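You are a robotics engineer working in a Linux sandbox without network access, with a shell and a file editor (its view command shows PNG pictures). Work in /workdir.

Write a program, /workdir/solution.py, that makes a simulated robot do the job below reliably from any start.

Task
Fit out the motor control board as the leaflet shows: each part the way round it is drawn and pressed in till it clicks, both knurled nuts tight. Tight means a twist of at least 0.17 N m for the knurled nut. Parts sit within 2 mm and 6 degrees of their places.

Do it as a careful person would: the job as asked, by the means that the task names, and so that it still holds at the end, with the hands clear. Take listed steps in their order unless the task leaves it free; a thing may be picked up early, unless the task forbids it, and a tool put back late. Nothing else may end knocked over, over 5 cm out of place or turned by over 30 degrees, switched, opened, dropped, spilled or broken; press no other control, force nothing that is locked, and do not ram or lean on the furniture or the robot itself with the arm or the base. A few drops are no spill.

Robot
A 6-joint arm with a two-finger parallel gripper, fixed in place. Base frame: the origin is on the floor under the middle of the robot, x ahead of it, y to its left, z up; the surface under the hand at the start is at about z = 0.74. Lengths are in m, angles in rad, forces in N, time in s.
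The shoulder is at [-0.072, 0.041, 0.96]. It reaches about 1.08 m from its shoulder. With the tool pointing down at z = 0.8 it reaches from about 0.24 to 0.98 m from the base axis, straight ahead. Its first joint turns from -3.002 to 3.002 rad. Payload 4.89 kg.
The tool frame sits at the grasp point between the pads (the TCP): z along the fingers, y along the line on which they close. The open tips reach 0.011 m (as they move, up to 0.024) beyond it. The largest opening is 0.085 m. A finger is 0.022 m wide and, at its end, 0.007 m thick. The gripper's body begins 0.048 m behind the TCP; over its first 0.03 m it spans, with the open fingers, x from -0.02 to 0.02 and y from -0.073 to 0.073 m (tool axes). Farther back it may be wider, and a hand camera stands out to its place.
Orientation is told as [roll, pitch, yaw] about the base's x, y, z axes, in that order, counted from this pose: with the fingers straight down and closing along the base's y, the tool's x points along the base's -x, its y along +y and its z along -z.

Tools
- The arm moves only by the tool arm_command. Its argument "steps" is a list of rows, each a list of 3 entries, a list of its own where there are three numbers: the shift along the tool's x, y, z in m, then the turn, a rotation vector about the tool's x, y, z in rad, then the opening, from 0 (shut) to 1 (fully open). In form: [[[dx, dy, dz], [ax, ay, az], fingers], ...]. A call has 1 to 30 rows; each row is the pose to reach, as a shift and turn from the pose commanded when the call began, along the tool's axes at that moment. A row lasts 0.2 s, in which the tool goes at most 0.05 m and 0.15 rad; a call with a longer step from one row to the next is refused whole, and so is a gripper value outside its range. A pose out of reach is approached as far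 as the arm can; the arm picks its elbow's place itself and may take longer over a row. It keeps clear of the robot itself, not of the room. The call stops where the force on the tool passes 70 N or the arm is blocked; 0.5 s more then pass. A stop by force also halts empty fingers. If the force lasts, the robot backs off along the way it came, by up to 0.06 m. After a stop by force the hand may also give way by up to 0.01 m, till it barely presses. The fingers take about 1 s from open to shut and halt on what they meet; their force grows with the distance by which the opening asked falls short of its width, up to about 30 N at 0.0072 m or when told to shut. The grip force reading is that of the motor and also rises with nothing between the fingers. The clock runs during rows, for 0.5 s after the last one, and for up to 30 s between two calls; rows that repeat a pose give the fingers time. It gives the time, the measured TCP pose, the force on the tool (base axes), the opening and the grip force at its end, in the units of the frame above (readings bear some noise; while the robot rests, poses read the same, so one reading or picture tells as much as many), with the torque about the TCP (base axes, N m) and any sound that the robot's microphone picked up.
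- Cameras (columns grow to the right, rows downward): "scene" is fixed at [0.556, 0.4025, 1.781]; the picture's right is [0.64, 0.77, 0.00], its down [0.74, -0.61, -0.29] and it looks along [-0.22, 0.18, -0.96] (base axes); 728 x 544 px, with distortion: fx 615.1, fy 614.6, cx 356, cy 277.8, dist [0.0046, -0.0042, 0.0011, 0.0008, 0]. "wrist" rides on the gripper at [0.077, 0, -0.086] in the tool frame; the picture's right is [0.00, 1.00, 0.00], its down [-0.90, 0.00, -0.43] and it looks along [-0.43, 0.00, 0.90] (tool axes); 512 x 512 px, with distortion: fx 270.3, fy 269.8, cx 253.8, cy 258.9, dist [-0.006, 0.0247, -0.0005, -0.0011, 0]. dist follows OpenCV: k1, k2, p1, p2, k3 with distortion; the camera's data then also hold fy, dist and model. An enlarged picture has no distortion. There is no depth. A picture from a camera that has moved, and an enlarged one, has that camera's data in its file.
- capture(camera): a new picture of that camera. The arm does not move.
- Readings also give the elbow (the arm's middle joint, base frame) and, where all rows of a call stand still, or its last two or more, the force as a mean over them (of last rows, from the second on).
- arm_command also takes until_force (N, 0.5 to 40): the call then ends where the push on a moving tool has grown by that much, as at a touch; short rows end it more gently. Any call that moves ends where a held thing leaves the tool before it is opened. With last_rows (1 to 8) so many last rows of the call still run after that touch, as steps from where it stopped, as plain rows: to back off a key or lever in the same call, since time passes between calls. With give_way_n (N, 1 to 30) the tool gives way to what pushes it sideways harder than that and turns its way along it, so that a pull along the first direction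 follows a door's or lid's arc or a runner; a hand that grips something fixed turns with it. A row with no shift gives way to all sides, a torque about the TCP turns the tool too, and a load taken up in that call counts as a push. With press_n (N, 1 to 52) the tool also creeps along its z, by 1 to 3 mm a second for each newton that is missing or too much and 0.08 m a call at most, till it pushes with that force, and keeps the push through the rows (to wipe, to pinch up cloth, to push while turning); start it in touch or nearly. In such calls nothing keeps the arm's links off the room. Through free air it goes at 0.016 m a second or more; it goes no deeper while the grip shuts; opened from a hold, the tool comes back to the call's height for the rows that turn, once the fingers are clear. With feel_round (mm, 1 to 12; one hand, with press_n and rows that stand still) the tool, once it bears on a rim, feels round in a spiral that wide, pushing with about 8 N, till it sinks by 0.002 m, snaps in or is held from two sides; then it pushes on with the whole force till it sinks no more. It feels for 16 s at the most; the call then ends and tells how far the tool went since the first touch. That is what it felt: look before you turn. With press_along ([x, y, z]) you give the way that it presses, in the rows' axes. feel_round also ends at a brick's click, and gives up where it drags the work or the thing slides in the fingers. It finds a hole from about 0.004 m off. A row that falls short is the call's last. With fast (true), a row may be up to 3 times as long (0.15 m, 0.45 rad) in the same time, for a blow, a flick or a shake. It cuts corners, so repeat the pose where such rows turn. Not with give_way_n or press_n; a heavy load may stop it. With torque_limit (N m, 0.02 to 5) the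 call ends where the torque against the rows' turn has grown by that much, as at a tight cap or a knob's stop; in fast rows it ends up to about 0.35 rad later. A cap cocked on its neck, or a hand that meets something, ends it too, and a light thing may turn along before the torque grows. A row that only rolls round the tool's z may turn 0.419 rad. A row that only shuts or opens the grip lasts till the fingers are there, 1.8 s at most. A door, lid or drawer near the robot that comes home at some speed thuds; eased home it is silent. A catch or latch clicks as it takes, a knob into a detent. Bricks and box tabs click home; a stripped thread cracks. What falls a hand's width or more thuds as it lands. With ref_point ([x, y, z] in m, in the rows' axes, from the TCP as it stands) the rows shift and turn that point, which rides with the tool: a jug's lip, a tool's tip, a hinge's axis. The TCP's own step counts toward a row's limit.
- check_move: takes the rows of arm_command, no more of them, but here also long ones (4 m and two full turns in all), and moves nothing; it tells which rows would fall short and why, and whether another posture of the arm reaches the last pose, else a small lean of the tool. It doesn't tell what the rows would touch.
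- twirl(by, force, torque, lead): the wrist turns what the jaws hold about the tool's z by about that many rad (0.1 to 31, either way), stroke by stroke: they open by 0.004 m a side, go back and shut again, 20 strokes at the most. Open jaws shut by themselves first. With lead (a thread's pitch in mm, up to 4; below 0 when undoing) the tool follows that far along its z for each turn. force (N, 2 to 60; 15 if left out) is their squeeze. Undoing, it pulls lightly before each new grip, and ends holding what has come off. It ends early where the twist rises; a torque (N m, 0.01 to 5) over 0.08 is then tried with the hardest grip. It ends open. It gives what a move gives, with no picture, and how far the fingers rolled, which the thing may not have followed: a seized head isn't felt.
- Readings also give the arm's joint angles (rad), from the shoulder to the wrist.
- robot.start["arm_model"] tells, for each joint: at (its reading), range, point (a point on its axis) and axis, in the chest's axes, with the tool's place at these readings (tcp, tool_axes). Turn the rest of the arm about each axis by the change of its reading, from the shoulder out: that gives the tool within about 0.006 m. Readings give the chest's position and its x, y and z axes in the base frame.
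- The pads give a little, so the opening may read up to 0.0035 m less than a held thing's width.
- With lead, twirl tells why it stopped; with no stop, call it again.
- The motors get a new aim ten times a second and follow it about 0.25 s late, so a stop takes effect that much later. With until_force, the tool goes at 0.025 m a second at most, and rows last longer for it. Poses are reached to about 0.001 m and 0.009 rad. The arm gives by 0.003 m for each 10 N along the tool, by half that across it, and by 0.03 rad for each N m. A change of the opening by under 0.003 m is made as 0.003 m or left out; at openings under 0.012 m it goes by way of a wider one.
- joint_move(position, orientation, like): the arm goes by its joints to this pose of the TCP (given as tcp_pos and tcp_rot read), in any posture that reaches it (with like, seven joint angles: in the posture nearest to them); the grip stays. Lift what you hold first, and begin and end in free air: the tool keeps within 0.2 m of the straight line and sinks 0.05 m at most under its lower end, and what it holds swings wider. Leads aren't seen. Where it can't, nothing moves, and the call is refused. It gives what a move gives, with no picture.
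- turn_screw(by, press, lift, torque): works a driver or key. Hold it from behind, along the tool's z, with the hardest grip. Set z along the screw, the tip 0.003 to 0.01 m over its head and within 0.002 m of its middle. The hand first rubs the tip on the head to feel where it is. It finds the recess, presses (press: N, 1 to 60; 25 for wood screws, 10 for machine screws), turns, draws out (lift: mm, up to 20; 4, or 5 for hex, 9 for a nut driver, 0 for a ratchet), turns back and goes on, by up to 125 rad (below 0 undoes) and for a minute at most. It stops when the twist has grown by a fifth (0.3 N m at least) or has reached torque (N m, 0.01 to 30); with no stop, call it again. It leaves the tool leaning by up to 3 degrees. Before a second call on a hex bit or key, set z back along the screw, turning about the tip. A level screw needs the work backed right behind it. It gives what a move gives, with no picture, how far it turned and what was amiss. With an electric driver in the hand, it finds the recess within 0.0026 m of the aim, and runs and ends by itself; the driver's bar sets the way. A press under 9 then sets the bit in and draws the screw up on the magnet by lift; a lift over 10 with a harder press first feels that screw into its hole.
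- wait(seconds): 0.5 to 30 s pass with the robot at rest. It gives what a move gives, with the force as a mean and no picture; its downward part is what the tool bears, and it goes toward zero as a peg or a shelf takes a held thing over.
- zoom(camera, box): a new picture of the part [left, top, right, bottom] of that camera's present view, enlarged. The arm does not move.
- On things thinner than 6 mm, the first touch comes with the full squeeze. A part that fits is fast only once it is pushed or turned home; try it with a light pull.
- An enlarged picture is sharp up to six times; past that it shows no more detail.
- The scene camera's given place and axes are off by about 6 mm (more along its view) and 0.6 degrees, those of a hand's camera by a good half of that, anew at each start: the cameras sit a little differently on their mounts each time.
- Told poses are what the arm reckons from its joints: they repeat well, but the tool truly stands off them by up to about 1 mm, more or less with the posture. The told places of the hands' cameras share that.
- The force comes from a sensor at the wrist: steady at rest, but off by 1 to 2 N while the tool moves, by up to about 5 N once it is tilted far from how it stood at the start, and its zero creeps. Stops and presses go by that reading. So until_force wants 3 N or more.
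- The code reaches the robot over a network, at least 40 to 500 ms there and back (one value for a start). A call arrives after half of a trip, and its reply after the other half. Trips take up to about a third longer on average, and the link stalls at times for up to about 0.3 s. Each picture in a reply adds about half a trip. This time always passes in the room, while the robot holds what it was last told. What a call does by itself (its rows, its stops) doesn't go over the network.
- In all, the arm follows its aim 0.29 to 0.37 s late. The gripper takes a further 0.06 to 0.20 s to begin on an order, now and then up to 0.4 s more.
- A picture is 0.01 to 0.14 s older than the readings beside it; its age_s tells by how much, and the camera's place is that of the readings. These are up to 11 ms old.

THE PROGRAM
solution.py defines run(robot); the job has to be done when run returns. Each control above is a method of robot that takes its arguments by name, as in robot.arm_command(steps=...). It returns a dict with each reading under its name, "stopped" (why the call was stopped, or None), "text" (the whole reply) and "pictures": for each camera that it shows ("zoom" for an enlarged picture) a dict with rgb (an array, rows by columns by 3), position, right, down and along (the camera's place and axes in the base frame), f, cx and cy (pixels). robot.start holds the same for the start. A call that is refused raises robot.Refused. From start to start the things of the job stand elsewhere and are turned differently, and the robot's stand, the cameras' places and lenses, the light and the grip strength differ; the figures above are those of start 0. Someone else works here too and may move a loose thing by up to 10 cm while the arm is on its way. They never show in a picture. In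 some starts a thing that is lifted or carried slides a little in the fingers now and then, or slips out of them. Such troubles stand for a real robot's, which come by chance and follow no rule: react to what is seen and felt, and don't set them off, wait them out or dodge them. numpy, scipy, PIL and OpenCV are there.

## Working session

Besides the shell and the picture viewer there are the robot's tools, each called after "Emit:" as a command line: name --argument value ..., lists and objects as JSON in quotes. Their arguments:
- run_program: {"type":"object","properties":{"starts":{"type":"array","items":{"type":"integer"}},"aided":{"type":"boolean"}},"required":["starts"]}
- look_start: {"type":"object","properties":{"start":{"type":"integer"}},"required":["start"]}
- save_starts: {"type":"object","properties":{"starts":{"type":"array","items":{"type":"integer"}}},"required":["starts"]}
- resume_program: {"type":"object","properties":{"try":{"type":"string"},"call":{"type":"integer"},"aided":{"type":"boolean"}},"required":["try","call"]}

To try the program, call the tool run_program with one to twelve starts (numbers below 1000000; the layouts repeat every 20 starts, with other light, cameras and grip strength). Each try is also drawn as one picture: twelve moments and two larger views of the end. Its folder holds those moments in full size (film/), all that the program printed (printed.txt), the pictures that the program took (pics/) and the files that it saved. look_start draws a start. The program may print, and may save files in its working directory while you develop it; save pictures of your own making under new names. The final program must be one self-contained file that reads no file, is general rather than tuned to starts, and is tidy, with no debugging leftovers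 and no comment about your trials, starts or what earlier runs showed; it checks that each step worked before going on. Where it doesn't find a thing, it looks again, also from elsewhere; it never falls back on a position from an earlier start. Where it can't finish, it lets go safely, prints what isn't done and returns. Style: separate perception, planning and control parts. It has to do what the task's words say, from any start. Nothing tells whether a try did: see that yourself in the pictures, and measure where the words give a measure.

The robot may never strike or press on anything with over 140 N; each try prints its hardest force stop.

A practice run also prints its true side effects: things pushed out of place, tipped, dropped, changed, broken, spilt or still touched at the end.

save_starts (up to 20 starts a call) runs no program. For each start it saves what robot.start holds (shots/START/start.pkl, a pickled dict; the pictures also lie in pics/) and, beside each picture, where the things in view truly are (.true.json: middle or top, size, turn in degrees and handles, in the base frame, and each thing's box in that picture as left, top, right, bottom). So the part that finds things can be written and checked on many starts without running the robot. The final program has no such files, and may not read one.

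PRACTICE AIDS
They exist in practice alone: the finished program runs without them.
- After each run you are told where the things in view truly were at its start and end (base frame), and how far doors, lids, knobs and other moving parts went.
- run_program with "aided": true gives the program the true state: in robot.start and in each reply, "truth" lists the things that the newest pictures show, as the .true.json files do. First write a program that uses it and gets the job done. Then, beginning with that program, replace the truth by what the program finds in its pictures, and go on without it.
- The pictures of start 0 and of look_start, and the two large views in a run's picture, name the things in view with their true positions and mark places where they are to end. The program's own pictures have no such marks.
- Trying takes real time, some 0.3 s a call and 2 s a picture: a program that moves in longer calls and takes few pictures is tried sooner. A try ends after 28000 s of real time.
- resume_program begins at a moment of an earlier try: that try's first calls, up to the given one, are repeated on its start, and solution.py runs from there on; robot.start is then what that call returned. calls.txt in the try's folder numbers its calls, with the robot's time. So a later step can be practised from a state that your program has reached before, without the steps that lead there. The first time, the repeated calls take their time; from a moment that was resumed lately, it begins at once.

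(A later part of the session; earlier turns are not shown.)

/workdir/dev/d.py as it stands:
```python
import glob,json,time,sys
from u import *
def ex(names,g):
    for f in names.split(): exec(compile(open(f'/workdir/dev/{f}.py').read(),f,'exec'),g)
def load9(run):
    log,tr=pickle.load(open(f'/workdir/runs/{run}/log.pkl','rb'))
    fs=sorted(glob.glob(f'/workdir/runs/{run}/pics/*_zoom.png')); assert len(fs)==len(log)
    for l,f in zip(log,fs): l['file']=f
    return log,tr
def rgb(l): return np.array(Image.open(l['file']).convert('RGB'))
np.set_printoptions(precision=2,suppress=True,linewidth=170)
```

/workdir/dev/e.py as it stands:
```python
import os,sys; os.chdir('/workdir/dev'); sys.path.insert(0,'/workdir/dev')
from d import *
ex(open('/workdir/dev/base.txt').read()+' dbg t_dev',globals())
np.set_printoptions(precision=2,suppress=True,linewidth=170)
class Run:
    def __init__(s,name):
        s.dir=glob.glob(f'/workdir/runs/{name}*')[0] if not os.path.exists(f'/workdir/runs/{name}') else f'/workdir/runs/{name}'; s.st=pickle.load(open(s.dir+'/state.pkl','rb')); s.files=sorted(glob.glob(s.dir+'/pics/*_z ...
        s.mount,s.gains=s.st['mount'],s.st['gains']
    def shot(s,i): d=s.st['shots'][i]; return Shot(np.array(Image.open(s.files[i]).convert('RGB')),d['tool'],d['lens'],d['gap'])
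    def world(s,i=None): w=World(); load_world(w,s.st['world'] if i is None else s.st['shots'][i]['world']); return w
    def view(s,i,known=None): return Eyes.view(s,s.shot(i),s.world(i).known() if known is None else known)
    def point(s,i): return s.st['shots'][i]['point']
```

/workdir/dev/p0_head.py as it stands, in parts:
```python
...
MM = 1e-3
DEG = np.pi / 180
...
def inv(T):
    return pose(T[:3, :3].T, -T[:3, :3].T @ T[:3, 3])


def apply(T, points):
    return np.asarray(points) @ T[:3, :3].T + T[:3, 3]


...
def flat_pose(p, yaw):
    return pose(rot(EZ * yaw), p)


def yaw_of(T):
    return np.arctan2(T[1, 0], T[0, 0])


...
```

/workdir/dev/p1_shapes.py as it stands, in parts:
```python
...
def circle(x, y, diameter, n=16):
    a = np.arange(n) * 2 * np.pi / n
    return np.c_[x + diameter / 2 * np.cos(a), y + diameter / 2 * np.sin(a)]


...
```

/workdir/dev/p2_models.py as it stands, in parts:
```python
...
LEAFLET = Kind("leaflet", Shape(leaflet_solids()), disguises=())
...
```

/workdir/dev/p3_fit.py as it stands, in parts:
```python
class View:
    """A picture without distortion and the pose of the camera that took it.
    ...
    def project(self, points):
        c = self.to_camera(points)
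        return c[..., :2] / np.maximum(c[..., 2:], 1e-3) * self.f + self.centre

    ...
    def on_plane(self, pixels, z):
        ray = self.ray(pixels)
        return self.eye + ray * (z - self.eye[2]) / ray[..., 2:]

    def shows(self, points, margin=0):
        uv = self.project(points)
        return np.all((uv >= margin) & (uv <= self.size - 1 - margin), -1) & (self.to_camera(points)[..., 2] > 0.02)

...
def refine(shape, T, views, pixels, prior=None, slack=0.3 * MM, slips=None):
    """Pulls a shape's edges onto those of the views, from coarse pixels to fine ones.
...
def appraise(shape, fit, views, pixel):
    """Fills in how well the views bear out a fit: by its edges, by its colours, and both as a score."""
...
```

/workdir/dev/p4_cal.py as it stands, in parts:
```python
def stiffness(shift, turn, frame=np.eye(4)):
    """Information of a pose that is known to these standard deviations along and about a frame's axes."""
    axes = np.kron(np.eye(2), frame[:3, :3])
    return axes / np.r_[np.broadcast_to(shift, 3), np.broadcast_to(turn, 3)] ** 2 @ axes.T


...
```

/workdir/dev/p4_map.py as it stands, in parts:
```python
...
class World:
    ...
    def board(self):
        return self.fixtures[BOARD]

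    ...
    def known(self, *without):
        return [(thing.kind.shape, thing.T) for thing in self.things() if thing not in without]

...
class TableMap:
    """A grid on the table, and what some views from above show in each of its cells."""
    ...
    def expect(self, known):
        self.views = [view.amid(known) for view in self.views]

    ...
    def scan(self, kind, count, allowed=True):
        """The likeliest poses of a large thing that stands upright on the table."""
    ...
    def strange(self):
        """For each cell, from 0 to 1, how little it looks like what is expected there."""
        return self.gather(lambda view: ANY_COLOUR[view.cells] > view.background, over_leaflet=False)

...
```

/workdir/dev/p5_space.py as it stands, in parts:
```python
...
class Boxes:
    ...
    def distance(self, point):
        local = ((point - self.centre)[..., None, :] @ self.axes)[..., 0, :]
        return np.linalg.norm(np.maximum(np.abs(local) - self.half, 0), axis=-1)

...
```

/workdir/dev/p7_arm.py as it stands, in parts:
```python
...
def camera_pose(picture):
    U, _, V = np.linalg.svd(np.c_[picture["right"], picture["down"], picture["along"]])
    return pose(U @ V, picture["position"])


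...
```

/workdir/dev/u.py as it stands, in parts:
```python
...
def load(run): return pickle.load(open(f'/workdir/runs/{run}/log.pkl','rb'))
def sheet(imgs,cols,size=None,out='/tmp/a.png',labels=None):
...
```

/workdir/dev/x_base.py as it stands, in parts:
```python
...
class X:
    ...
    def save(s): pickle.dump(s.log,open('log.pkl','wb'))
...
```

View /tmp/a.png

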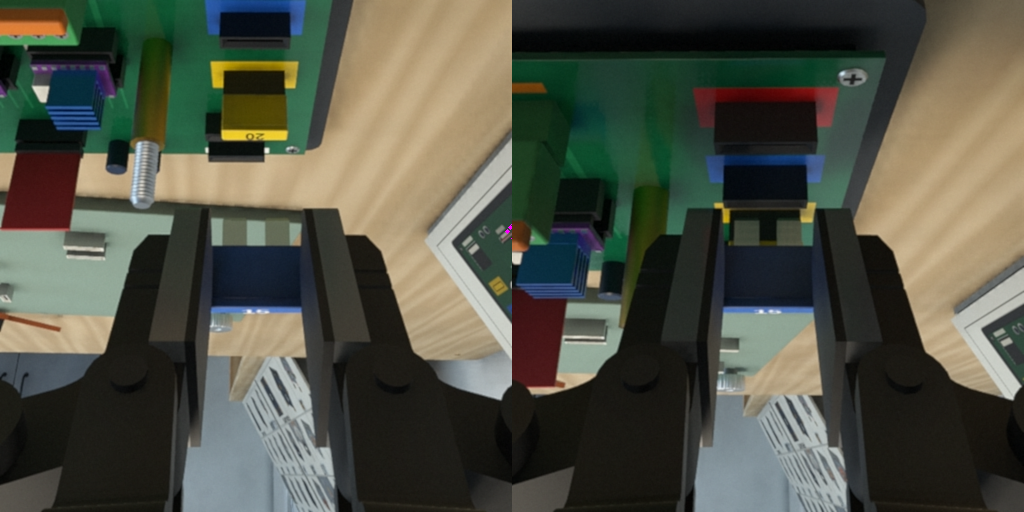

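```bash
cd /workdir/dev; cat > /tmp/x.py <<'E'
exec(open('/workdir/dev/e.py').read())
r=Run('021_start35')
w=r.world(219); L=w.fixtures[LEAFLET]
print('model corner',apply(L.T,[.21,0,0])*1e3,'p215',r.view(214).on_plane(np.array([426.,241]),w.table)*1e3,'p218',r.view(217).on_plane(np.array([953.-512,318]),w.table)*1e3)
import json
j=json.load(open(r.dir+'/pics/001_scene.json')); print(j.keys())
im=np.array(Image.open(r.dir+'/pics/001_scene.png').convert('RGB'))
v=View(im*1.,camera_pose(j),j['f'],j['cx'],j['cy'])
for p in np.r_[np.linspace([-.21,0,0],[.21,0,0],40),np.linspace([.21,0,0],[.21,.138,.265],30),np.linspace([-.21,0,0],[-.21,.138,.265],30)]:
    u=v.project(apply(L.T,p)); cv2.circle(im,(int(u[0]),int(u[1])),1,(255,0,255),-1)
k=544/400
for name,u in (('before R',(415-52,115)),('before L',(247-52,89)),('after R',(445-52,107)),('after L',(273-52,140))): print(name,v.on_plane(np.array(u)*k,w.table)*1e3)
Image.fromarray(im).save('/tmp/a.png')
E
OMP_NUM_THREADS=1 python3 /tmp/x.py; sed -n 57,173p p4_map.py
```

```text
model corner [965.83 364.61 738.56] p215 [948.64 322.54 739.67] p218 [953.65 321.17 739.67]
dict_keys(['position', 'right', 'down', 'along', 'f', 'cx', 'cy', 'fy', 'dist', 'model', 'age_s'])
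before R [942.61 331.21 739.67]
before L [632.42 616.85 739.67]
after R [1017.27  308.    739.67]
after L [615.16 466.47 739.67]
class TableMap:
    """A grid on the table, and what some views from above show in each of its cells."""
    PITCH = 4 * MM

    def __init__(self, views, centre, reach, table):
        self.views, self.table = views, table
        steps = np.arange(-reach, reach, self.PITCH)
        self.points = np.stack([*np.meshgrid(centre[0] + steps, centre[1] + steps), np.full((len(steps),) * 2, table + 0.01)], -1)
        self.pixels = [view.project(self.points).astype(np.float32) for view in views]
        self.weights = [(view.shows(self.points, 2) * unit(view.eye - self.points)[..., 2] ** 12).astype(np.float32)
                        for view in views]
        self.seen = np.sum(self.weights, 0) > 0
        self.expect([])

    def expect(self, known):
        self.views = [view.amid(known) for view in self.views]

    def gather(self, image_of, blur=1.5 * MM, over_leaflet=True):
        """The mean over the views of an image made from each."""
        total, weights = 0, 1e-9
        for view, uv, weight in zip(self.views, self.pixels, self.weights):
            sigma = blur * view.f / (view.eye[2] - self.table)
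            material = view.backdrop[1]
            clear = material >= 0
            if not over_leaflet:
                clear &= cv2.dilate((material == CARD).astype(np.uint8), np.ones((9, 9), np.uint8)) == 0
            layers = cv2.GaussianBlur(np.dstack([image_of(view) * clear, clear]).astype(np.float32), (0, 0), sigma)
            cells = cv2.remap(layers, uv[..., 0], uv[..., 1], cv2.INTER_LINEAR)
            total, weights = total + weight * cells[..., 0], weights + weight * (cells[..., 1] + 0.01)
        return (total / weights).astype(np.float32)

    def peaks(self, image, apart, count):
        """The cells of the highest values, none nearer to another than the given distance."""
        image, cells = image.copy(), []
        for _ in range(count):
            cells.append(np.unravel_index(image.argmax(), image.shape))
            image[self.distance(self.points[cells[-1]]) < apart] = -np.inf
        return cells

    def distance(self, point):
        return np.linalg.norm((self.points - point)[..., :2], axis=-1)

    def scan(self, kind, count, allowed=True):
        """The likeliest poses of a large thing that stands upright on the table."""
        if kind is LEAFLET:
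            shape, strange = LEAFLET_FOOT, (2 * self.strange() - 1) * self.seen
            evidence = {CARD: strange, WOOD: -strange}
        else:
            shape, evidence = kind.shape, {m: self.gather(lambda view: view.evidence(m)) for m in kind.telltale}
        n = 2 * int(np.linalg.norm(shape.corners[:, :2], axis=1).max() / self.PITCH) + 3
        above = View(np.zeros((n, n, 3)), pose(np.diag([1, -1, -1]), 20 * EZ), 20 / self.PITCH, n // 2, n // 2)
        ids = render(shape, np.eye(4), above)[::-1]
        layers = [(image, ((ids >= 0) & (shape.material[ids] == m)).astype(np.float32)) for m, image in evidence.items()]
        best, heading = np.full(self.seen.shape, -np.inf), np.zeros(self.seen.shape)
        for degrees in range(0, 360, 6):
            turn = cv2.getRotationMatrix2D((n // 2, n // 2), -degrees, 1)
            score = sum(cv2.filter2D(image, -1, cv2.warpAffine(layer, turn, (n, n)), borderType=cv2.BORDER_CONSTANT)
                        for image, layer in layers)
            heading[score > best] = degrees * DEG
            best = np.maximum(best, score)
        cells = self.peaks(np.where(allowed, best, -np.inf), 0.08, count)
        return [flat_pose([*self.points[cell][:2], self.table], heading[cell]) for cell in cells if best[cell] > 0]

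    def find_fixture(self, kind, allowed=True):
        """The fit of the board, a mat or the leaflet, or None."""
        fits = []
        for rough in self.scan(kind, 2, allowed):
            outline = apply(rough, kind.shape.corners * [1, 1, 0])
            views = sorted(self.views, key=lambda view: -view.shows(outline).mean())[:4]
            views = [view for view in views if view.shows(outline).any()]
            for T in [rough] + lookalikes(kind, rough) if views else ():
                prior = T, stiffness([0.03, 0.03, 0.002], [0.002, 0.002, 0.1])
                fit = refine(kind.shape, T, views, np.array([5, 3.5, 2.5, 1.7, 1.2]) * MM, prior, 1 * MM)
                fits.append(appraise(kind.shape, fit, views, 1.2 * MM))
        fits = [fit for fit in fits if fit.colour > 0.5 and fit.edges > 0.3]
        return max(fits, key=lambda fit: fit.colour + 8 * fit.edges, default=None)

    def strange(self):
        """For each cell, from 0 to 1, how little it looks like what is expected there."""
        return self.gather(lambda view: ANY_COLOUR[view.cells] > view.background, over_leaflet=False)

    def clutter(self):
        """The cells of things too large to be parts, such as a cloth, or what lies beyond the table."""
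        solid = ndimage.binary_opening(self.strange() > 0.6, np.ones((14, 14)))
        return ndimage.binary_propagation(solid, mask=ndimage.binary_dilation(solid, iterations=8) & (self.strange() > 0.6))

    def table_top(self):
        """The cells that lie on the table: those amid cells that look as expected."""
        plain = ndimage.binary_opening(self.seen & (self.strange() < 0.3), np.ones((4, 4)))
        return ndimage.binary_fill_holes(ndimage.binary_closing(plain, np.ones((9, 9))))

    def near(self, things, margin):
        """The cells within a margin of the things' outlines."""
        cells = np.zeros(self.seen.shape, bool)
        for thing in things:
            local, shape = apply(inv(thing.T), self.points)[..., :2], thing.kind.shape
            cells |= np.linalg.norm(local - local.clip(shape.low[:2], shape.high[:2]), axis=-1) <= margin
        return cells

    def boxes(self, cells, height):
        """Boxes of this height over the given cells."""
        k, bounds = 5, []
        coarse = ndimage.maximum_filter(cells, k)[k // 2::k, k // 2::k]
        points, half = self.points[k // 2::k, k // 2::k, :2], k * self.PITCH / 2
        for row, line_points in zip(coarse, points):
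            for run, in ndimage.find_objects(ndimage.label(row)[0]):
                bounds.append([[*(line_points[run][0] - half), self.table], [*(line_points[run][-1] + half), self.table + height]])
        return Boxes.of(bounds)

    def hint(self, kind, allowed):
        """The point at which a loose part of this kind most seems to lie, or None."""
        if kind is BRIDGE:
            return next((apply(T, kind.shape.middle) for T in self.scan(kind, 1, allowed)), None)
        heat = self.gather(lambda view: np.max([view.evidence(m) for m in kind.telltale], 0).clip(1) - 1,
                           0.3 * kind.shape.radius, over_leaflet=False) * allowed
        cell, = self.peaks(heat, 0, 1)
        return self.points[cell] + 5 * MM * EZ if heat[cell] > 0.08 else None
```

View /tmp/a.png

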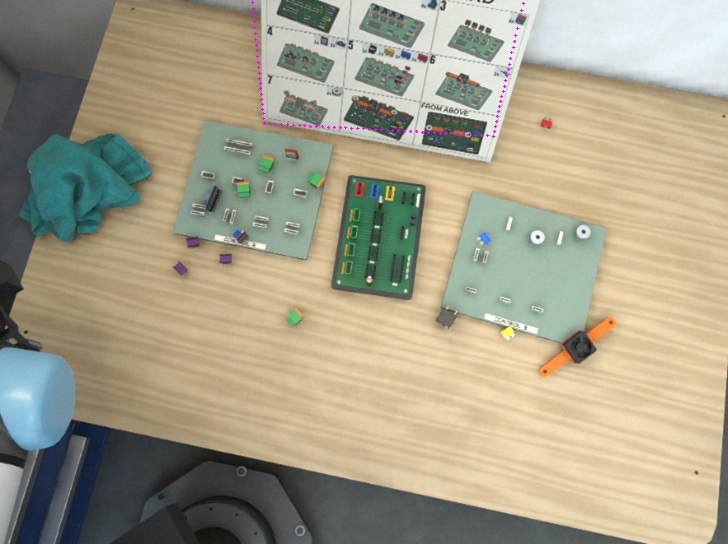

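```bash
cd /workdir/dev; sed -n 100,135p p2_models.py; sed -n 205,250p p2_models.py; ls ../runs | tr '\n' ' '; cat p3_colour.py
```

```text
    for post in POSTS:
        solids += [prism(circle(*post, 9, 12), z, SHOULDER, GOLD), prism(circle(*post, 6, 12), SHOULDER, POST_TOP, METAL)]
    solids += [prism(circle(x, y, 4.7, 8), z, z + 1, METAL) for x in (-93, 93) for y in (-57, 57)]
    return solids + [prism(circle(x, -54, 8, 12), z, z + 10.6, BLACK) for x in (28, 40)]


def mat_solids():
    return [block(0, 0, 240, 220, 0, MAT_TOP, MAT), decal(rectangle(0, -103, 90, 9), MAT_TOP, WHITE)]


def left_mat_solids():
    solids = mat_solids() + sockets(-45, 68.4, 46.7, 5.1, 15.2, MAT_TOP, WHITE)
    for i in range(4):
        solids += sockets(56 * i - 84, 4.4, 22.3, 10.7, 0, MAT_TOP, WHITE, i == 2)
        solids += sockets(56 * i - 84, -62, 23.1, 5.1, 12.7, MAT_TOP, WHITE, i == 1)
    return solids + sockets(*RADIO_HOLDER, 23.1, 5.1, 0, MAT_TOP, WHITE)


def right_mat_solids():
    solids = mat_solids() + sockets(-78, -5, 20.45, 5.1, 16, MAT_TOP, WHITE, True)
    for place in FUSE_HOLDERS:
        solids += sockets(*place, 18.6, 5.1, 0, MAT_TOP, WHITE)
    return solids + [block(x, 66, 6, 24, MAT_TOP, MAT_TOP + 7, WHITE) for x in (-45, 45)]


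def leaflet_solids():
    """A card folded like a tent; its front foot runs along x through the origin."""
    def at(x, up, side):
        return x, 138 + side * 138 * (1 - up), 265 * up

    xs, ups = np.linspace(-210, 210, 7), np.linspace(0, 1, 6)
    quads = [[at(a, c, -1), at(b, c, -1), at(b, d, -1), at(a, d, -1)]
             for a, b in zip(xs, xs[1:]) for c, d in zip(ups, ups[1:])]
    quads += [[at(210 * s, c, -s), at(210 * s, c, s), at(210 * s, d, s), at(210 * s, d, -s)]
              for s in (-1, 1) for c, d in zip(ups, 0.999 * ups[1:])]
    return [Solid([(np.array(quad), CARD, 0.0) for quad in quads])]
DRIVER = card_kind("motor driver", driver_solids(), (PURPLE, BLUE), (-10.15, 10.15), 15.3)
PROCESSOR = card_kind("processor card", processor_solids(), (NAVY,), (-22.75, 21.9), 17.9)
TERMINAL = Kind("terminal block", Shape(terminal_solids(), 1.002), (GREEN,),
                all_round((-10.5, -6.5, 0), (10.5, 6.5, 15), (-7, 19)), BLOCK_RESTS, core=EZ * 7.5 * MM, disguises=CUBE_TURNS[1:4])
RELAY = Kind("relay", Shape(relay_solids()), (BLACK,), all_round((-13, -13, 0), (13, 13, 24), (-7.5, 24)), BLOCK_RESTS,
             core=EZ * 11.9 * MM, disguises=CUBE_TURNS[1:])
RADIO = Kind("radio card", Shape(radio_solids()), (RED,),
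             (Grip(1, (-8, -4.4, 5.8), (8, 0.8, 22)), Grip(0, (-11, -0.8, 3), (11, 0.8, 30), 1),
              Grip(0, (-11, -2.9, 0), (11, 2.9, 3), 2), Grip(0, (-8, -4.4, 5.8), (8, -0.8, 22), 2, least=2)),
             (((0, -1, 0), 1), ((0, 1, 0.08), 1)), lean=60 * DEG, core=EZ * 14 * MM)
FUSES = [Kind(f"{name} fuse", Shape(fuse_solids(colour)), (colour,),
              (Grip(0, (-9.45, -2.3, 0), (9.45, 2.3, 13)), Grip(1, (-9.45, -2.85, 7), (9.45, 2.85, 13), 0.3),
               Grip(1, (-7.2, -0.35, -6.5), (7.2, 0.35, 0), 2), Grip(2, (-7.2, -0.6, -6.5), (7.2, 0.6, 13), 3)),
              (((0, -1, -0.05), 1), ((0, 1, -0.05), 1)), HALF_TURN, 60 * DEG,
              EZ * 6.5 * MM, (rot(EX * np.pi),))
         for name, (colour, _) in zip(("yellow", "blue", "red"), FUSE_PADS)]
BRIDGE = Kind("fan bridge", Shape(bridge_solids()), (ORANGE, BLACK),
              (Grip(1, (-17, -20, 4), (17, 20, 16)), Grip(0, (-20, -17, 4), (20, 17, 16), 0.5)),
              BLOCK_RESTS[:3], HALF_TURN, disguises=())
NUT = Kind("knurled nut", Shape(nut_solids()), (SILVER,),
           tuple(Grip(1, (-3, -12, 4), (3, 12, 14), spin=a * DEG) for a in range(0, 180, 30)),
           (BLOCK_RESTS[0], *BLOCK_RESTS[3:]), tuple(pose(rot(EZ * a * DEG)) for a in range(0, 360, 45)), lean=1 * DEG,
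           core=EZ * 9 * MM, disguises=(rot(EX * np.pi),))
BOARD = Kind("board", Shape(board_solids()), (PCB, BLACK))
MATS = [Kind(f"{side} mat", Shape(solids), (MAT,), disguises=[rot(EZ * k * np.pi / 2) for k in (1, 2, 3)])
        for side, solids in (("left", left_mat_solids()), ("right", right_mat_solids()))]
LEAFLET = Kind("leaflet", Shape(leaflet_solids()), disguises=())
LEAFLET_FOOT = Shape([decal(rectangle(0, 0, 520, 56), 0, WOOD), decal(rectangle(0, 20, 420, 40), 1, CARD)])

# The leaflet's steps in their order: each part with its place on the board. The models above
# are built the way round in which the leaflet draws them.
STEPS = [[(kind, pose(p=np.array(place) * MM)) for kind, place in step] for step in (
    [(DRIVER, (x, 6, SEAT)) for x in COLUMNS],
    [(TERMINAL, (x, 44, SEAT)) for x in COLUMNS],
    [(RADIO, (8, -38, SEAT)), (PROCESSOR, (-56, -38, SEAT))],
    [(kind, (78, y, SEAT)) for kind, (_, y) in zip(FUSES, FUSE_PADS)] + [(RELAY, (72, -41, SEAT))],
    [(BRIDGE, (-20, 6, SHOULDER))],
    [(NUT, (*post, SHOULDER + 4)) for post in POSTS])]
PLACES = [place for step in STEPS for place in step]
PART_KINDS = list(dict.fromkeys(kind for kind, _ in PLACES))

# The holders on the mats in which a thin part can be stood for a new grip, as (holder, mat, place on the mat).
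HOLDERS = {kind: [(Kind("holder", Shape([socket(0, 0, length, 5.45, MAT_TOP - HOLDER_TOP, 0, WHITE, 1.9, 0.95)])), mat,
                   pose(p=np.array([*place, HOLDER_TOP]) * MM)) for place in places]
           for kinds, length, mat, places in (([RADIO], 23.55, MATS[0], [RADIO_HOLDER]), (FUSES, 19.05, MATS[1], FUSE_HOLDERS))
           for kind in kinds}
002_start0 003_start4 004_start4 005_start0 005_start1 005_start9 006_start11 006_start6 006_start9 007_start1 008_start16 009_start0 009_start12 009_start15 009_start16 009_start19 009_start2 009_start4 009_start5 009_start7 009_start8 010_start0 010_start16 010_start5 010_start9 011_start0 011_start16 011_start4 011_start5 011_start7 011_start9 012_start9 013_start16 013_start5 013_start7 013_start9 014_start1 014_start10 014_start11 014_start12 014_start13 014_start14 014_start15 014_start17 014_start2 014_start3 014_start6 014_start8 015_start7 015_start9 016_start1 016_start4 016_start7 016_start9 017_start1 017_start10 017_start4 017_start7 018_start0 019_start9 020_start0 020_start11 020_start14 020_start16 020_start17 020_start6 020_start8 020_start9 021_start20 021_start22 021_start23 021_start25 021_start29 021_start31 021_start32 021_start33 021_start35 021_start36 021_start38 021_start39 

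# ======================================================================================
# Perception: colours, cameras, and fitting the models to pictures.
# ======================================================================================

# How each material looks from shade to glare, once the picture is balanced on the table's wood.
PALETTE = {
    WOOD: ((95, 85, 68), (136, 121, 96), (161, 143, 114), (184, 165, 133)),
    MAT: ((62, 74, 67), (89, 105, 96), (108, 126, 116), (126, 146, 133)),
    WHITE: ((58, 60, 57), (92, 93, 88), (149, 150, 144), (175, 176, 170), (208, 209, 203)),
    BLACK: ((10, 17, 14), (16, 16, 16), (25, 25, 26), (38, 34, 29), (40, 41, 42), (60, 61, 62)),
    GREEN: ((7, 39, 15), (21, 58, 31), (42, 97, 56), (50, 120, 66), (67, 145, 86), (80, 145, 95)),
    ORANGE: ((96, 55, 27), (152, 83, 30), (160, 108, 72), (180, 107, 58), (198, 110, 48)),
    PURPLE: ((48, 33, 55), (59, 31, 73), (93, 46, 117), (99, 66, 117), (109, 62, 132)),
    BLUE: ((7, 21, 46), (33, 53, 76), (20, 50, 95), (35, 80, 141), (52, 112, 185), (71, 139, 212)),
    NAVY: ((19, 37, 76), (22, 33, 57), (30, 50, 100), (42, 65, 119), (63, 76, 114)),
    RED: ((83, 35, 31), (100, 18, 16), (146, 24, 22), (163, 49, 49), (179, 86, 83)),
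    YELLOW: ((99, 86, 27), (162, 137, 11), (189, 174, 91), (193, 165, 43), (200, 185, 57)),
    GOLD: ((30, 32, 14), (55, 50, 18), (80, 56, 22), (110, 88, 35), (147, 120, 55), (210, 185, 110)),
    METAL: ((40, 40, 37), (72, 78, 73), (105, 92, 80), (111, 114, 114), (150, 151, 150), (190, 192, 190),
            (240, 240, 238)),
    PCB: ((8, 42, 24), (14, 65, 39), (38, 93, 63), (48, 89, 65), (68, 100, 79), (100, 122, 105), (173, 184, 169)),
    CLOTH: ((16, 45, 45), (22, 70, 72), (40, 94, 95), (54, 102, 104)),
    PAD: ((28, 28, 27), (62, 62, 57), (86, 88, 88)),
    SKY: ((32, 73, 142), (36, 48, 79), (55, 97, 175), (87, 115, 179), (140, 155, 190)),
    CARD: ((91, 93, 90), (130, 132, 128), (168, 170, 165)),
    SILVER: ((125, 127, 130), (150, 156, 164), (175, 173, 172), (205, 205, 203), (245, 245, 243)),
    MIRROR: ((60, 72, 65), (85, 100, 92), (110, 122, 116), (92, 84, 72), (130, 120, 104), (150, 150, 150)),
}
CHROMA_BINS, LIGHT_BINS = 65, 14


def colour_cell(rgb):
    """The number of a colour's cell in a grid of red to green, blue to green and brightness."""
    r, g, b = np.moveaxis(np.log(np.maximum(rgb, 0) + 12), -1, 0)
    i, j = (np.clip(np.arcsinh(4 * (c - g)) * 12 + 32.5, 0, CHROMA_BINS - 1).astype(np.int32) for c in (r, b))
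    return (i * CHROMA_BINS + j) * LIGHT_BINS + np.clip(((r + g + b) / 3 - 2.5) * 4.4, 0, LIGHT_BINS - 1).astype(np.int32)


def colour_table():
    """For each cell and material, how likely the material is to show that colour."""
    chroma = np.sinh((np.arange(CHROMA_BINS) - 32) / 12) / 4
    light = (np.arange(LIGHT_BINS) + 0.5) / 4.4 + 2.5
    red, blue, light = (a.ravel() for a in np.meshgrid(chroma, chroma, light, indexing="ij"))
    table = np.zeros((len(red), len(PALETTE)), np.float32)
    for material, colours in PALETTE.items():
        for r, g, b in np.log(np.array(colours) + 12.0):
            level, saturation = (r + g + b) / 3, np.hypot(r - g, b - g)
            width = 0.015 + 1.5 / np.exp(level) + (0 if material in (WOOD, MAT) else 0.01 + 0.1 * saturation)
            far = ((red - r + g) ** 2 + (blue - b + g) ** 2) / width ** 2 + ((light - level) / 0.25) ** 2
            table[:, material] += (1 + far / 6) ** -4.5 / width ** 2 / len(colours)
    return table + 0.003


LIKELIHOOD = colour_table()
ANY_COLOUR = LIKELIHOOD[:, :SILVER].mean(1)
SHARE = LIKELIHOOD / (LIKELIHOOD + ANY_COLOUR[:, None])


def material_share(colours, material):
    """From 0 to 1: how well the colours go with the material."""
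    return SHARE[colour_cell(colours), material]


def balance(pictures):
    """Channel gains that give the table's wood, the commonest colour in the pictures, its usual look."""
    colours = np.concatenate([cv2.blur(rgb, (3, 3))[::3, ::3].reshape(-1, 3) for rgb in pictures]).astype(float)
    colours = colours[(colours.min(1) > 35) & (colours.max(1) < 250)]
    chroma = np.log(colours[:, ::2] / colours[:, 1:2])
    counts, reds, blues = np.histogram2d(*chroma.T, bins=40, range=((0.0, 0.32), (-0.45, -0.1)))
    i, j = np.unravel_index(ndimage.gaussian_filter(counts, 1.5).argmax(), counts.shape)
    wood = np.median(colours[np.hypot(*(chroma - [reds[i], blues[j]]).T) < 0.04], 0)
    return (np.array([164, 146, 116]) / wood).astype(np.float32)
```

```bash
cd /workdir/dev; cat p3_fit.py
```

```text
class View:
    """A picture without distortion and the pose of the camera that took it.

    hand and known list (shape, pose) of the robot's hand and of the things that are expected in it.
    """

    def __init__(self, rgb, camera, f, cx, cy, hand=(), known=()):
        self.rgb, self.camera = rgb, camera
        self.f, self.centre = f, np.array([cx, cy], float)
        self.eye = camera[:3, 3]
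        self.size = np.array(rgb.shape[1::-1])
        self.hand, self.known = list(hand), list(known)
        self._crops = {}

    def amid(self, known):
        return View(self.rgb, self.camera, self.f, *self.centre, self.hand, known)

    def to_camera(self, points):
        return (np.asarray(points) - self.eye) @ self.camera[:3, :3]

    def project(self, points):
        c = self.to_camera(points)
        return c[..., :2] / np.maximum(c[..., 2:], 1e-3) * self.f + self.centre

    def ray(self, pixels):
        xy = (np.asarray(pixels, float) - self.centre) / self.f
        return unit(np.concatenate([xy, np.ones_like(xy[..., :1])], -1) @ self.camera[:3, :3].T)

    def on_plane(self, pixels, z):
        ray = self.ray(pixels)
        return self.eye + ray * (z - self.eye[2]) / ray[..., 2:]

    def shows(self, points, margin=0):
        uv = self.project(points)
        return np.all((uv >= margin) & (uv <= self.size - 1 - margin), -1) & (self.to_camera(points)[..., 2] > 0.02)

    def sample(self, uv):
        uv = np.asarray(uv, np.float32)
        return cv2.remap(self.rgb, uv[..., 0], uv[..., 1], cv2.INTER_LINEAR, borderMode=cv2.BORDER_REPLICATE)

    def around(self, point, radius, pixel):
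        """The part round a point, with pixels no finer than the given length there."""
        for (centre, size, fineness), crop in self._crops.items():
            if fineness == pixel and np.linalg.norm(point - centre) + radius <= size:
                return crop
        radius += 3 * MM
        scale = self.f / max(self.to_camera(point)[2], 0.02)
        middle = self.project(point)
        reach = radius * scale * np.sqrt(1 + np.minimum(((middle - self.centre) / self.f) ** 2, 2))
        low = np.clip(np.floor(middle - reach), 0, self.size - 8).astype(int)
        high = np.clip(np.ceil(middle + reach), low + 8, self.size).astype(int)
        rgb = self.rgb[low[1]:high[1], low[0]:high[0]]
        k = min(1.0, max(1 / (pixel * scale), 4 / min(rgb.shape[:2])))
        if k < 1:
            rgb = cv2.resize(rgb, None, fx=k, fy=k, interpolation=cv2.INTER_AREA)
        crop = View(rgb, self.camera, self.f * k, *((self.centre - low + 0.5) * k - 0.5), self.hand, self.known)
        self._crops[tuple(point), radius, pixel] = crop
        return crop

    @cached_property
    def backdrop(self):
        """The inverse depth and the material that are expected at each pixel; the hand counts as -1."""
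        depth = np.zeros(self.rgb.shape[:2], np.float32)
        material = np.full(depth.shape, WOOD)
        for n, (shape, T) in enumerate(self.known + self.hand):
            ids = render(shape, T, self, depth)
            material[ids >= 0] = shape.material[ids[ids >= 0]] if n < len(self.known) else -1
        return np.where(material < 0, depth, depth / (1 + 2 * MM * depth)), material

    @cached_property
    def cells(self):
        return colour_cell(self.rgb)

    @cached_property
    def background(self):
        """How likely each pixel's colour is if nothing but the backdrop is there."""
        depth, material = self.backdrop
        likely = 0.25 * ANY_COLOUR[self.cells]
        blur = np.clip(0.7 * MM * self.f * np.median(depth), 1.0, 4.0)
        for m in np.unique(material):
            near = cv2.GaussianBlur((material == m).astype(np.float32), (0, 0), blur)
            likely += 0.75 * np.minimum(3 * near, 1) * LIKELIHOOD[self.cells, m if m >= 0 else BLACK]
        return likely

    def evidence(self, material, where=...):
        """The log odds for a material against the backdrop, at all pixels or at some."""
        return np.log(0.1 + 0.9 * LIKELIHOOD[self.cells[where], material] / self.background[where]).clip(None, 3)


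def render(shape, T, view, depth=None):
    """The number of the face seen at each pixel, or -1; the inverse depths are brought up to date."""
    if depth is None:
        depth = view.backdrop[0].copy()
    ids = np.full(depth.shape, -1, np.int16)
    C = inv(view.camera) @ T
    quads = apply(C, shape.quads)
    normal = shape.normal @ C[:3, :3].T
    offset = np.sum(normal * quads[:, 0], 1)
    uv = quads[..., :2] / np.maximum(quads[..., 2:], 1e-3) * view.f + view.centre
    low = np.maximum(np.ceil(uv.min(1) - 0.5), 0).astype(int)
    high = np.minimum(np.floor(uv.max(1) + 1.5), view.size).astype(int)
    drawn = np.flatnonzero((offset < -1e-5) & np.all(high > low, 1) & (quads[..., 2].min(1) > 0.005))
    plane = (normal[drawn] / offset[drawn, None]).astype(np.float32)
    outlines = np.round((uv[drawn] - low[drawn, None]) * 16).astype(np.int32)
    xs = ((np.arange(view.size[0]) - view.centre[0]) / view.f).astype(np.float32)
    ys = ((np.arange(view.size[1]) - view.centre[1]) / view.f).astype(np.float32)[:, None]
    nearest = (1 / quads[drawn, :, 2].min(1)).astype(np.float32)
    for i, (x0, y0), (x1, y1), (a, b, c), outline, limit in zip(
            drawn, low[drawn].tolist(), high[drawn].tolist(), plane, outlines, nearest):
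        w = np.minimum(a * xs[x0:x1] + (b * ys[y0:y1] + c), limit)
        inside = cv2.fillConvexPoly(np.zeros(w.shape, np.uint8), outline, 1, 8, 4).view(bool)
        patch = depth[y0:y1, x0:x1]
        inside &= w > patch
        np.copyto(patch, w, where=inside)
        ids[y0:y1, x0:x1][inside] = i
    return ids


LINE = np.arange(-7.0, 7.5)


class Edges:
    """Points on a posed shape's visible edges, and how edge-like the picture is across each."""

    def __init__(self, shape, T, view, spacing=3.0):
        self.view = view
        self.ids = render(shape, T, view)
        self._place_points(shape, T, spacing)
        if len(self.points):
            self._read_lines()

    def _place_points(self, shape, T, spacing):
        view = self.view
        faces = np.flatnonzero(np.bincount(self.ids.ravel() + 1)[1:])
        quads = apply(T, shape.quads[faces])
        start, step = quads.reshape(-1, 3), (np.roll(quads, -1, 1) - quads).reshape(-1, 3)
        length = np.linalg.norm(view.project(start + step) - view.project(start), axis=1)
        count = np.where(length > 1.5, np.clip(np.round(length / spacing), 1, 60), 0).astype(int)
        edge = np.repeat(np.arange(len(count)), count)
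        share = (np.arange(len(edge)) - np.repeat(np.cumsum(count) - count, count) + 0.5) / count[edge]
        face, along = faces[edge // 4], unit(step[edge])
        points = start[edge] + share[:, None] * step[edge]
        uv = view.project(points)
        across = unit(view.project(points + 1e-4 * along) - uv)[:, ::-1] * [-1, 1]
        own, other = (self._at(self.ids, uv + side * 1.3 * across) for side in (-1, 1))
        alike = (other >= 0) & (shape.material[other] == shape.material[face])
        alike &= np.sum(shape.normal[other] * shape.normal[face], 1) > 0.85
        keep = (own == face) & (other != face) & ~alike & view.shows(points, 3)
        keep &= (other >= 0) | (self._at(view.backdrop[0], uv + 2.5 * across) * view.to_camera(points)[:, 2] < 1.002)

        normal = shape.normal[face] @ T[:3, :3].T
        corner = normal + np.cross(along, normal)
        sight = unit(points - view.eye)
        crease = np.sum((corner - normal) * sight, 1) < -0.1
        outward = np.where(crease[:, None], corner / np.sqrt(2), unit(np.cross(sight, along)))
        points = points + shape.bevel[face, None] * (outward - corner)

        self.points, self.across = points[keep], across[keep]
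        self.inner = shape.material[face[keep]]
        self.outer = np.where(other >= 0, shape.material[other], -1)[keep]
        self.weight = (length[edge] / count[edge] / spacing).clip(0, 1)[keep] * np.where(crease & (other >= 0), 0.5, 1)[keep]

    def _at(self, image, uv):
        x, y = np.clip(np.round(uv), 0, self.view.size - 1).astype(int).T
        return image[y, x]

    def _read_lines(self):
        self.uv = self.view.project(self.points)
        steps = np.arange(LINE[0] - 2, LINE[-1] + 2.5)
        colours = self.view.sample(self.uv[:, None] + steps[:, None] * self.across[:, None])
        change = np.linalg.norm(colours[:, 3:-1] - colours[:, 1:-3], axis=2)
        change /= colours.mean((1, 2))[:, None] + 40
        fit = 0.15 + material_share(colours[:, :-4], self.inner[:, None])
        beyond = material_share(colours[:, 4:], np.where(self.outer < 0, self.inner, self.outer)[:, None])
        fit *= 0.3 + np.where(self.outer[:, None] < 0, 1 - 0.7 * beyond, beyond)
        peak = ndimage.maximum_filter1d(change, 5, axis=1)
        self.strength = fit * (change / (peak + 1e-6)) ** 3 * peak ** 2 / (peak ** 2 + 0.14 ** 2)

    def pull(self, moved, width):
        """Where each point's edge seems to lie across its line, and how far that can be trusted."""
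        w = self.strength * np.exp(-0.5 * ((LINE - moved[:, None]) / width) ** 2)
        total = w.sum(1)
        return w @ LINE / (total + 1e-9) - moved, self.weight * total / (total + 0.25)

    def slopes(self, pivot):
        """Change of each point's place across its line with a shift and a turn about the pivot."""
        c = self.view.to_camera(self.points)
        toward = np.c_[self.across, -np.sum(self.across * c[:, :2], 1) / c[:, 2]] * (self.view.f / c[:, 2:])
        toward = toward @ self.view.camera[:3, :3].T
        return np.c_[toward, np.cross(self.points - pivot, toward)]

    def support(self):
        """The share of the edges that the picture bears out."""
        if not len(self.points):
            return 0.0
        near = self.strength[:, np.abs(LINE) <= 1].max(1)
        return float(np.sum(self.weight * np.minimum(near / 0.4, 1)) / self.weight.sum())


@dataclass
class Fit:
    T: np.ndarray
    slips: np.ndarray
    information: np.ndarray = None
    score: float = 0.0
    edges: float = 0.0
    colour: float = 0.0
    shown: float = 0.0


def refine(shape, T, views, pixels, prior=None, slack=0.3 * MM, slips=None):
    """Pulls a shape's edges onto those of the views, from coarse pixels to fine ones.

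    prior is a pose and the 6 x 6 information on shifts and turns from it. Each view may
    slip a little (slack), since the arm's told poses are not exact.
    """
    T = T.copy()
    n = 6 + 3 * len(views)
    slips = np.zeros((len(views), 3)) if slips is None else slips.copy()
    damping = np.r_[[1 / (8 * MM) ** 2] * 3, [1 / 0.4 ** 2] * 3, np.zeros(n - 6)]
    H = np.eye(n)
    for pixel in pixels:
        pivot = apply(T, shape.middle)
        lines = []
        for k, view in enumerate(views):
            edges = Edges(shape, shifted(T, slips[k]), view.around(pivot, shape.radius + 9 * pixel, pixel))
            if len(edges.points) > 4:
                J = np.zeros((len(edges.points), n))
                J[:, :6] = edges.slopes(pivot)
                J[:, 6 + 3 * k:9 + 3 * k] = J[:, :3]
                lines.append((edges, J))
        base, pull = np.zeros((n, n)), np.zeros(n)
        base[6:, 6:] = np.eye(n - 6) / slack ** 2
        pull[6:] = -slips.ravel() / slack ** 2
        if prior is not None:
            base[:6, :6] = prior[1]
            pull[:6] = prior[1] @ np.r_[apply(prior[0], shape.middle) - pivot, rotvec(prior[0][:3, :3] @ T[:3, :3].T)]
        x = np.zeros(n)
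        for width in (3.0, 3.0, 2.0, 2.0, 1.3, 1.3):
            H, g = base + np.diag(damping), pull - base @ x
            for edges, J in lines:
                offset, weight = edges.pull(J @ x, width)
                weight = weight * 60 / (60 + weight.sum()) * 2
                H += (J * weight[:, None]).T @ J
                g += J.T @ (weight * offset) * (1 + 0.8 / width ** 2)
            x += np.linalg.solve(H, g)
        turn = rot(x[3:6])
        T = pose(turn @ T[:3, :3], pivot + x[:3] + turn @ (T[:3, 3] - pivot))
        slips += x[6:].reshape(-1, 3)
    return Fit(T, slips, np.linalg.inv(np.linalg.inv(H)[:6, :6]))


def appraise(shape, fit, views, pixel):
    """Fills in how well the views bear out a fit: by its edges, by its colours, and both as a score."""
    rows = []
    for view, slip in zip(views, fit.slips):
        middle = apply(fit.T, shape.middle)
        crop = view.around(middle, shape.radius + 9 * pixel, pixel)
        edges = Edges(shape, shifted(fit.T, slip), crop)
        drawn = edges.ids >= 0
        area = (crop.to_camera(middle)[2] / crop.f) ** 2 / shape.area
        odds = crop.evidence(shape.material[edges.ids[drawn]], drawn).sum()
        rows.append((drawn.sum() * area, odds * area, edges.support() * drawn.sum() * area))
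    shown, odds, support = np.mean(rows, 0)
    fit.shown, fit.colour, fit.edges = shown, odds / (shown + 1e-3), support / (shown + 1e-3)
    fit.score = odds + 4 * fit.edges
    return fit
```

```bash
cd /workdir/dev; cat > t_leaf0.py <<'E'
exec(open('/workdir/dev/e.py').read())
import json
names=[os.path.basename(d) for d in sorted(glob.glob('/workdir/runs/021_*'))]+['009_start%d'%s for s in (0,12,15,16,19,2,4,5,7,8)]+['006_start11','006_start6','006_start9','007_start1']
ims=[]
for n in names:
    try: r=Run(n); w=r.world(); L=w.fixtures[LEAFLET]
    except Exception as e: print(n,e); continue
    j=json.load(open(r.dir+'/pics/000_scene.json')); im=np.array(Image.open(r.dir+'/pics/000_scene.png').convert('RGB'))
    v=View(im*1.,camera_pose(j),j['f'],j['cx'],j['cy'])
    for p in np.r_[np.linspace([-.21,0,0],[.21,0,0],40),np.linspace([.21,0,0],[.21,.138,.265],30),np.linspace([-.21,0,0],[-.21,.138,.265],30)]:
        u=v.project(apply(L.T,p)); cv2.circle(im,(int(u[0]),int(u[1])),1,(255,0,255),-1)
    c=v.project(apply(L.T,[0,.03,.05])).astype(int); x=np.clip(c[0]-180,0,728-360); y=np.clip(c[1]-150,0,544-300)
    im=im[y:y+300,x:x+360].copy(); cv2.putText(im,n,(4,290),0,.5,(0,0,255),1); ims.append(im)
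    B=inv(w.board.T)@L.T; print(n,B[:2,3]*1e3,'%.1f'%(yaw_of(B)/DEG))
sheet(ims,6)
E
OMP_NUM_THREADS=1 python3 t_leaf0.py
```

```text
021_start20 [  0.79 145.79] 0.4
021_start22 [  2.3  142.61] 0.2
021_start23 [  0.26 138.77] -0.0
021_start25 [ 20.64 144.17] 0.0
021_start29 [-34.35 141.38] -0.7
021_start31 [  3.23 139.69] 0.0
021_start32 [ -2.47 143.12] -0.3
021_start33 [-28.04 148.31] 0.1
021_start35 [207.29  24.61] -85.2
021_start36 [ 13.5  151.44] 0.5
021_start38 [ -5.34 150.28] 0.3
021_start39 [  1.04 147.04] -1.3
009_start0 [Errno 2] No such file or directory: '/workdir/runs/009_start0/state.pkl'
009_start12 [Errno 2] No such file or directory: '/workdir/runs/009_start12/state.pkl'
009_start15 [Errno 2] No such file or directory: '/workdir/runs/009_start15/state.pkl'
009_start16 [Errno 2] No such file or directory: '/workdir/runs/009_start16/state.pkl'
009_start19 [Errno 2] No such file or directory: '/workdir/runs/009_start19/state.pkl'
009_start2 [Errno 2] No such file or directory: '/workdir/runs/009_start2/state.pkl'
009_start4 [Errno 2] No such file or directory: '/workdir/runs/009_start4/state.pkl'
009_start5 [Errno 2] No such file or directory: '/workdir/runs/009_start5/state.pkl'
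009_start7 [Errno 2] No such file or directory: '/workdir/runs/009_start7/state.pkl'
009_start8 [Errno 2] No such file or directory: '/workdir/runs/009_start8/state.pkl'
006_start11 [Errno 2] No such file or directory: '/workdir/runs/006_start11/state.pkl'
006_start6 [Errno 2] No such file or directory: '/workdir/runs/006_start6/state.pkl'
006_start9 [Errno 2] No such file or directory: '/workdir/runs/006_start9/state.pkl'
007_start1 [Errno 2] No such file or directory: '/workdir/runs/007_start1/state.pkl'
```

View /tmp/a.png

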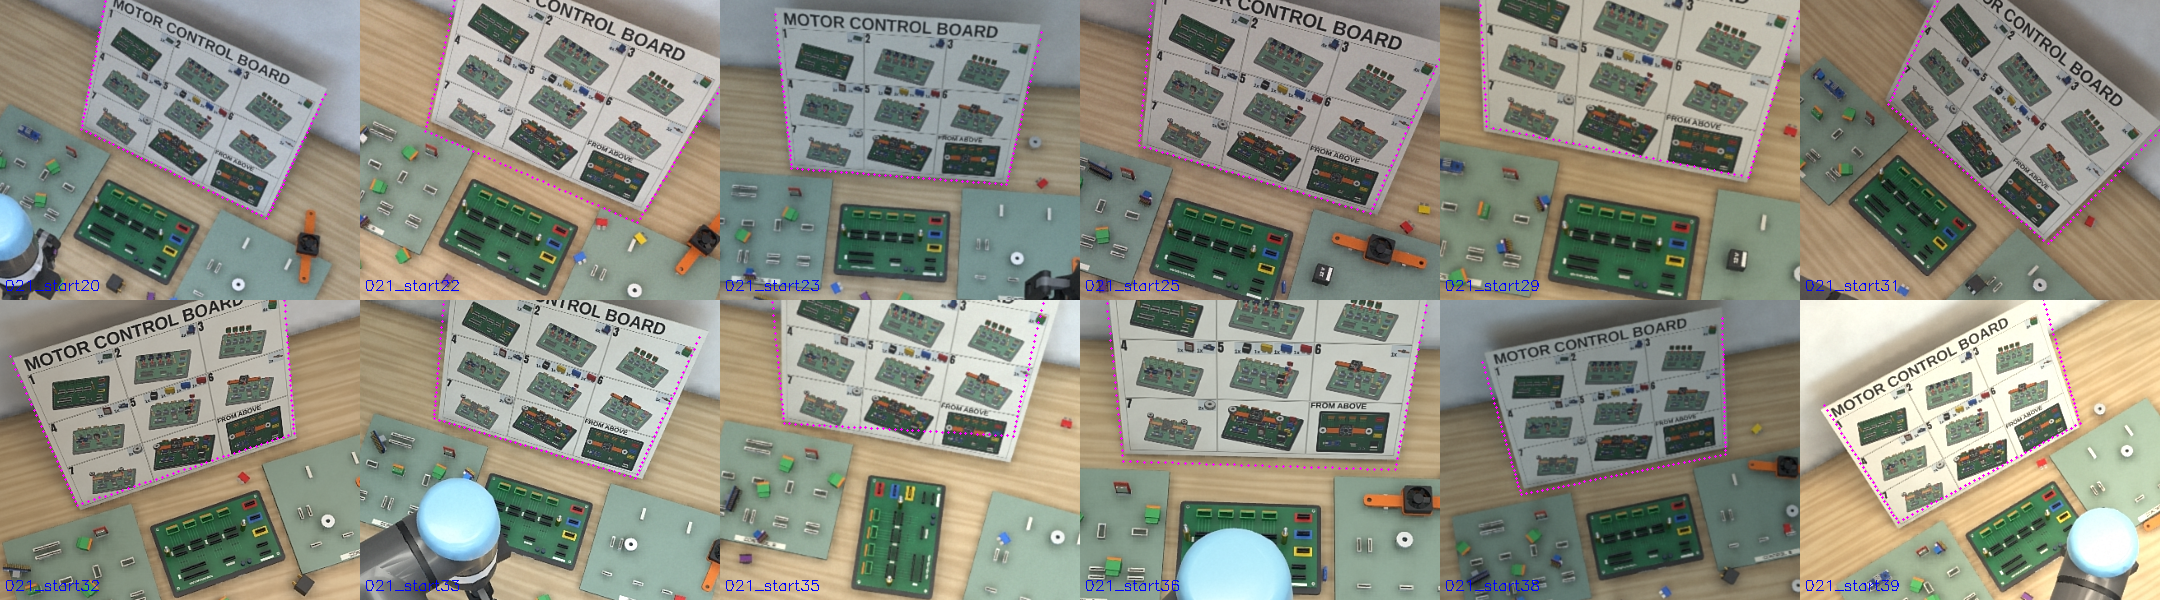

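```bash
cd /workdir/dev; cat > t_leaf.py <<'E'
exec(open('/workdir/dev/e.py').read())
names=sys.argv[1:]
ims=[]
for n in names:
    r=Run(n); sh=r.st['shots']; idx=[i for i in range(30) if sh[i]['radius']>0.2 and i<next(k for k in range(40) if sh[k]['radius']<0.2)]
    w=r.world(30)
    m=TableMap([r.view(i,[]) for i in idx],w.board.T[:3,3],.72,w.table)
    m.expect(w.known(w.fixtures[LEAFLET]))
    allowed=m.distance(w.board.T[:3,3])<.28
    kind=LEAFLET
    print(n,len(idx))
    for rough in m.scan(LEAFLET,2,allowed):
        B=inv(w.board.T)@rough; print(' rough',B[:2,3]*1e3,'%.1f'%(yaw_of(B)/DEG))
        outline = apply(rough, kind.shape.corners * [1, 1, 0])
        views = sorted(m.views, key=lambda view: -view.shows(outline).mean())[:4]
        views = [view for view in views if view.shows(outline).any()]
        for dy,da in itertools.product((0,-.025,.025),(0,-5,5)):
            T=rough@flat_pose([0,dy,0],da*DEG)
            prior = T, stiffness([0.03, 0.03, 0.002], [0.002, 0.002, 0.1])
            fit = appraise(kind.shape,refine(kind.shape, T, views, np.array([5, 3.5, 2.5, 1.7, 1.2]) * MM, prior, 1 * MM),views,1.2*MM)
            B=inv(w.board.T)@fit.T; print('   ',dy,da,B[:2,3]*1e3,'%.1f c%.2f e%.2f'%(yaw_of(B)/DEG,fit.colour,fit.edges))
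    ims+=[cv2.cvtColor((m.strange()*255).clip(0,255).astype(np.uint8)[::-1],cv2.COLOR_GRAY2RGB)]+[r.shot(i).rgb for i in idx]
sheet([cv2.resize(i,(360,360)) for i in ims],5)
E
OMP_NUM_THREADS=1 python3 t_leaf.py 021_start35
```

```text
021_start35 8
 rough [180.49  31.26] -90.6
    0 0 [199.77  26.24] -87.1 c1.94 e0.57
    0 -5 [199.44  26.63] -87.2 c1.94 e0.56
    0 5 [199.93  26.47] -87.1 c1.94 e0.57
    -0.025 0 [178.13  31.88] -93.3 c1.93 e0.98
    -0.025 -5 [178.12  31.87] -93.3 c1.93 e0.98
    -0.025 5 [199.66  26.38] -87.1 c1.94 e0.56
    0.025 0 [199.9   26.17] -86.9 c1.94 e0.55
    0.025 -5 [199.83  26.48] -87.1 c1.94 e0.56
    0.025 5 [200.55  25.78] -86.7 c1.93 e0.57
 rough [182.76 113.3 ] -96.6
    0 0 [206.88  24.63] -85.1 c1.92 e0.62
    0 -5 [178.51  44.44] -93.2 c1.69 e0.66
    0 5 [208.78  32.88] -84.0 c1.71 e0.48
    -0.025 0 [181.88 102.6 ] -93.3 c0.94 e0.64
    -0.025 -5 [201.02  26.15] -86.7 c1.94 e0.56
    -0.025 5 [206.21  39.31] -83.5 c1.55 e0.43
    0.025 0 [201.43  26.53] -86.7 c1.94 e0.59
    0.025 -5 [180.14  74.07] -93.3 c1.25 e0.63
    0.025 5 [202.01  26.11] -86.6 c1.94 e0.58
```

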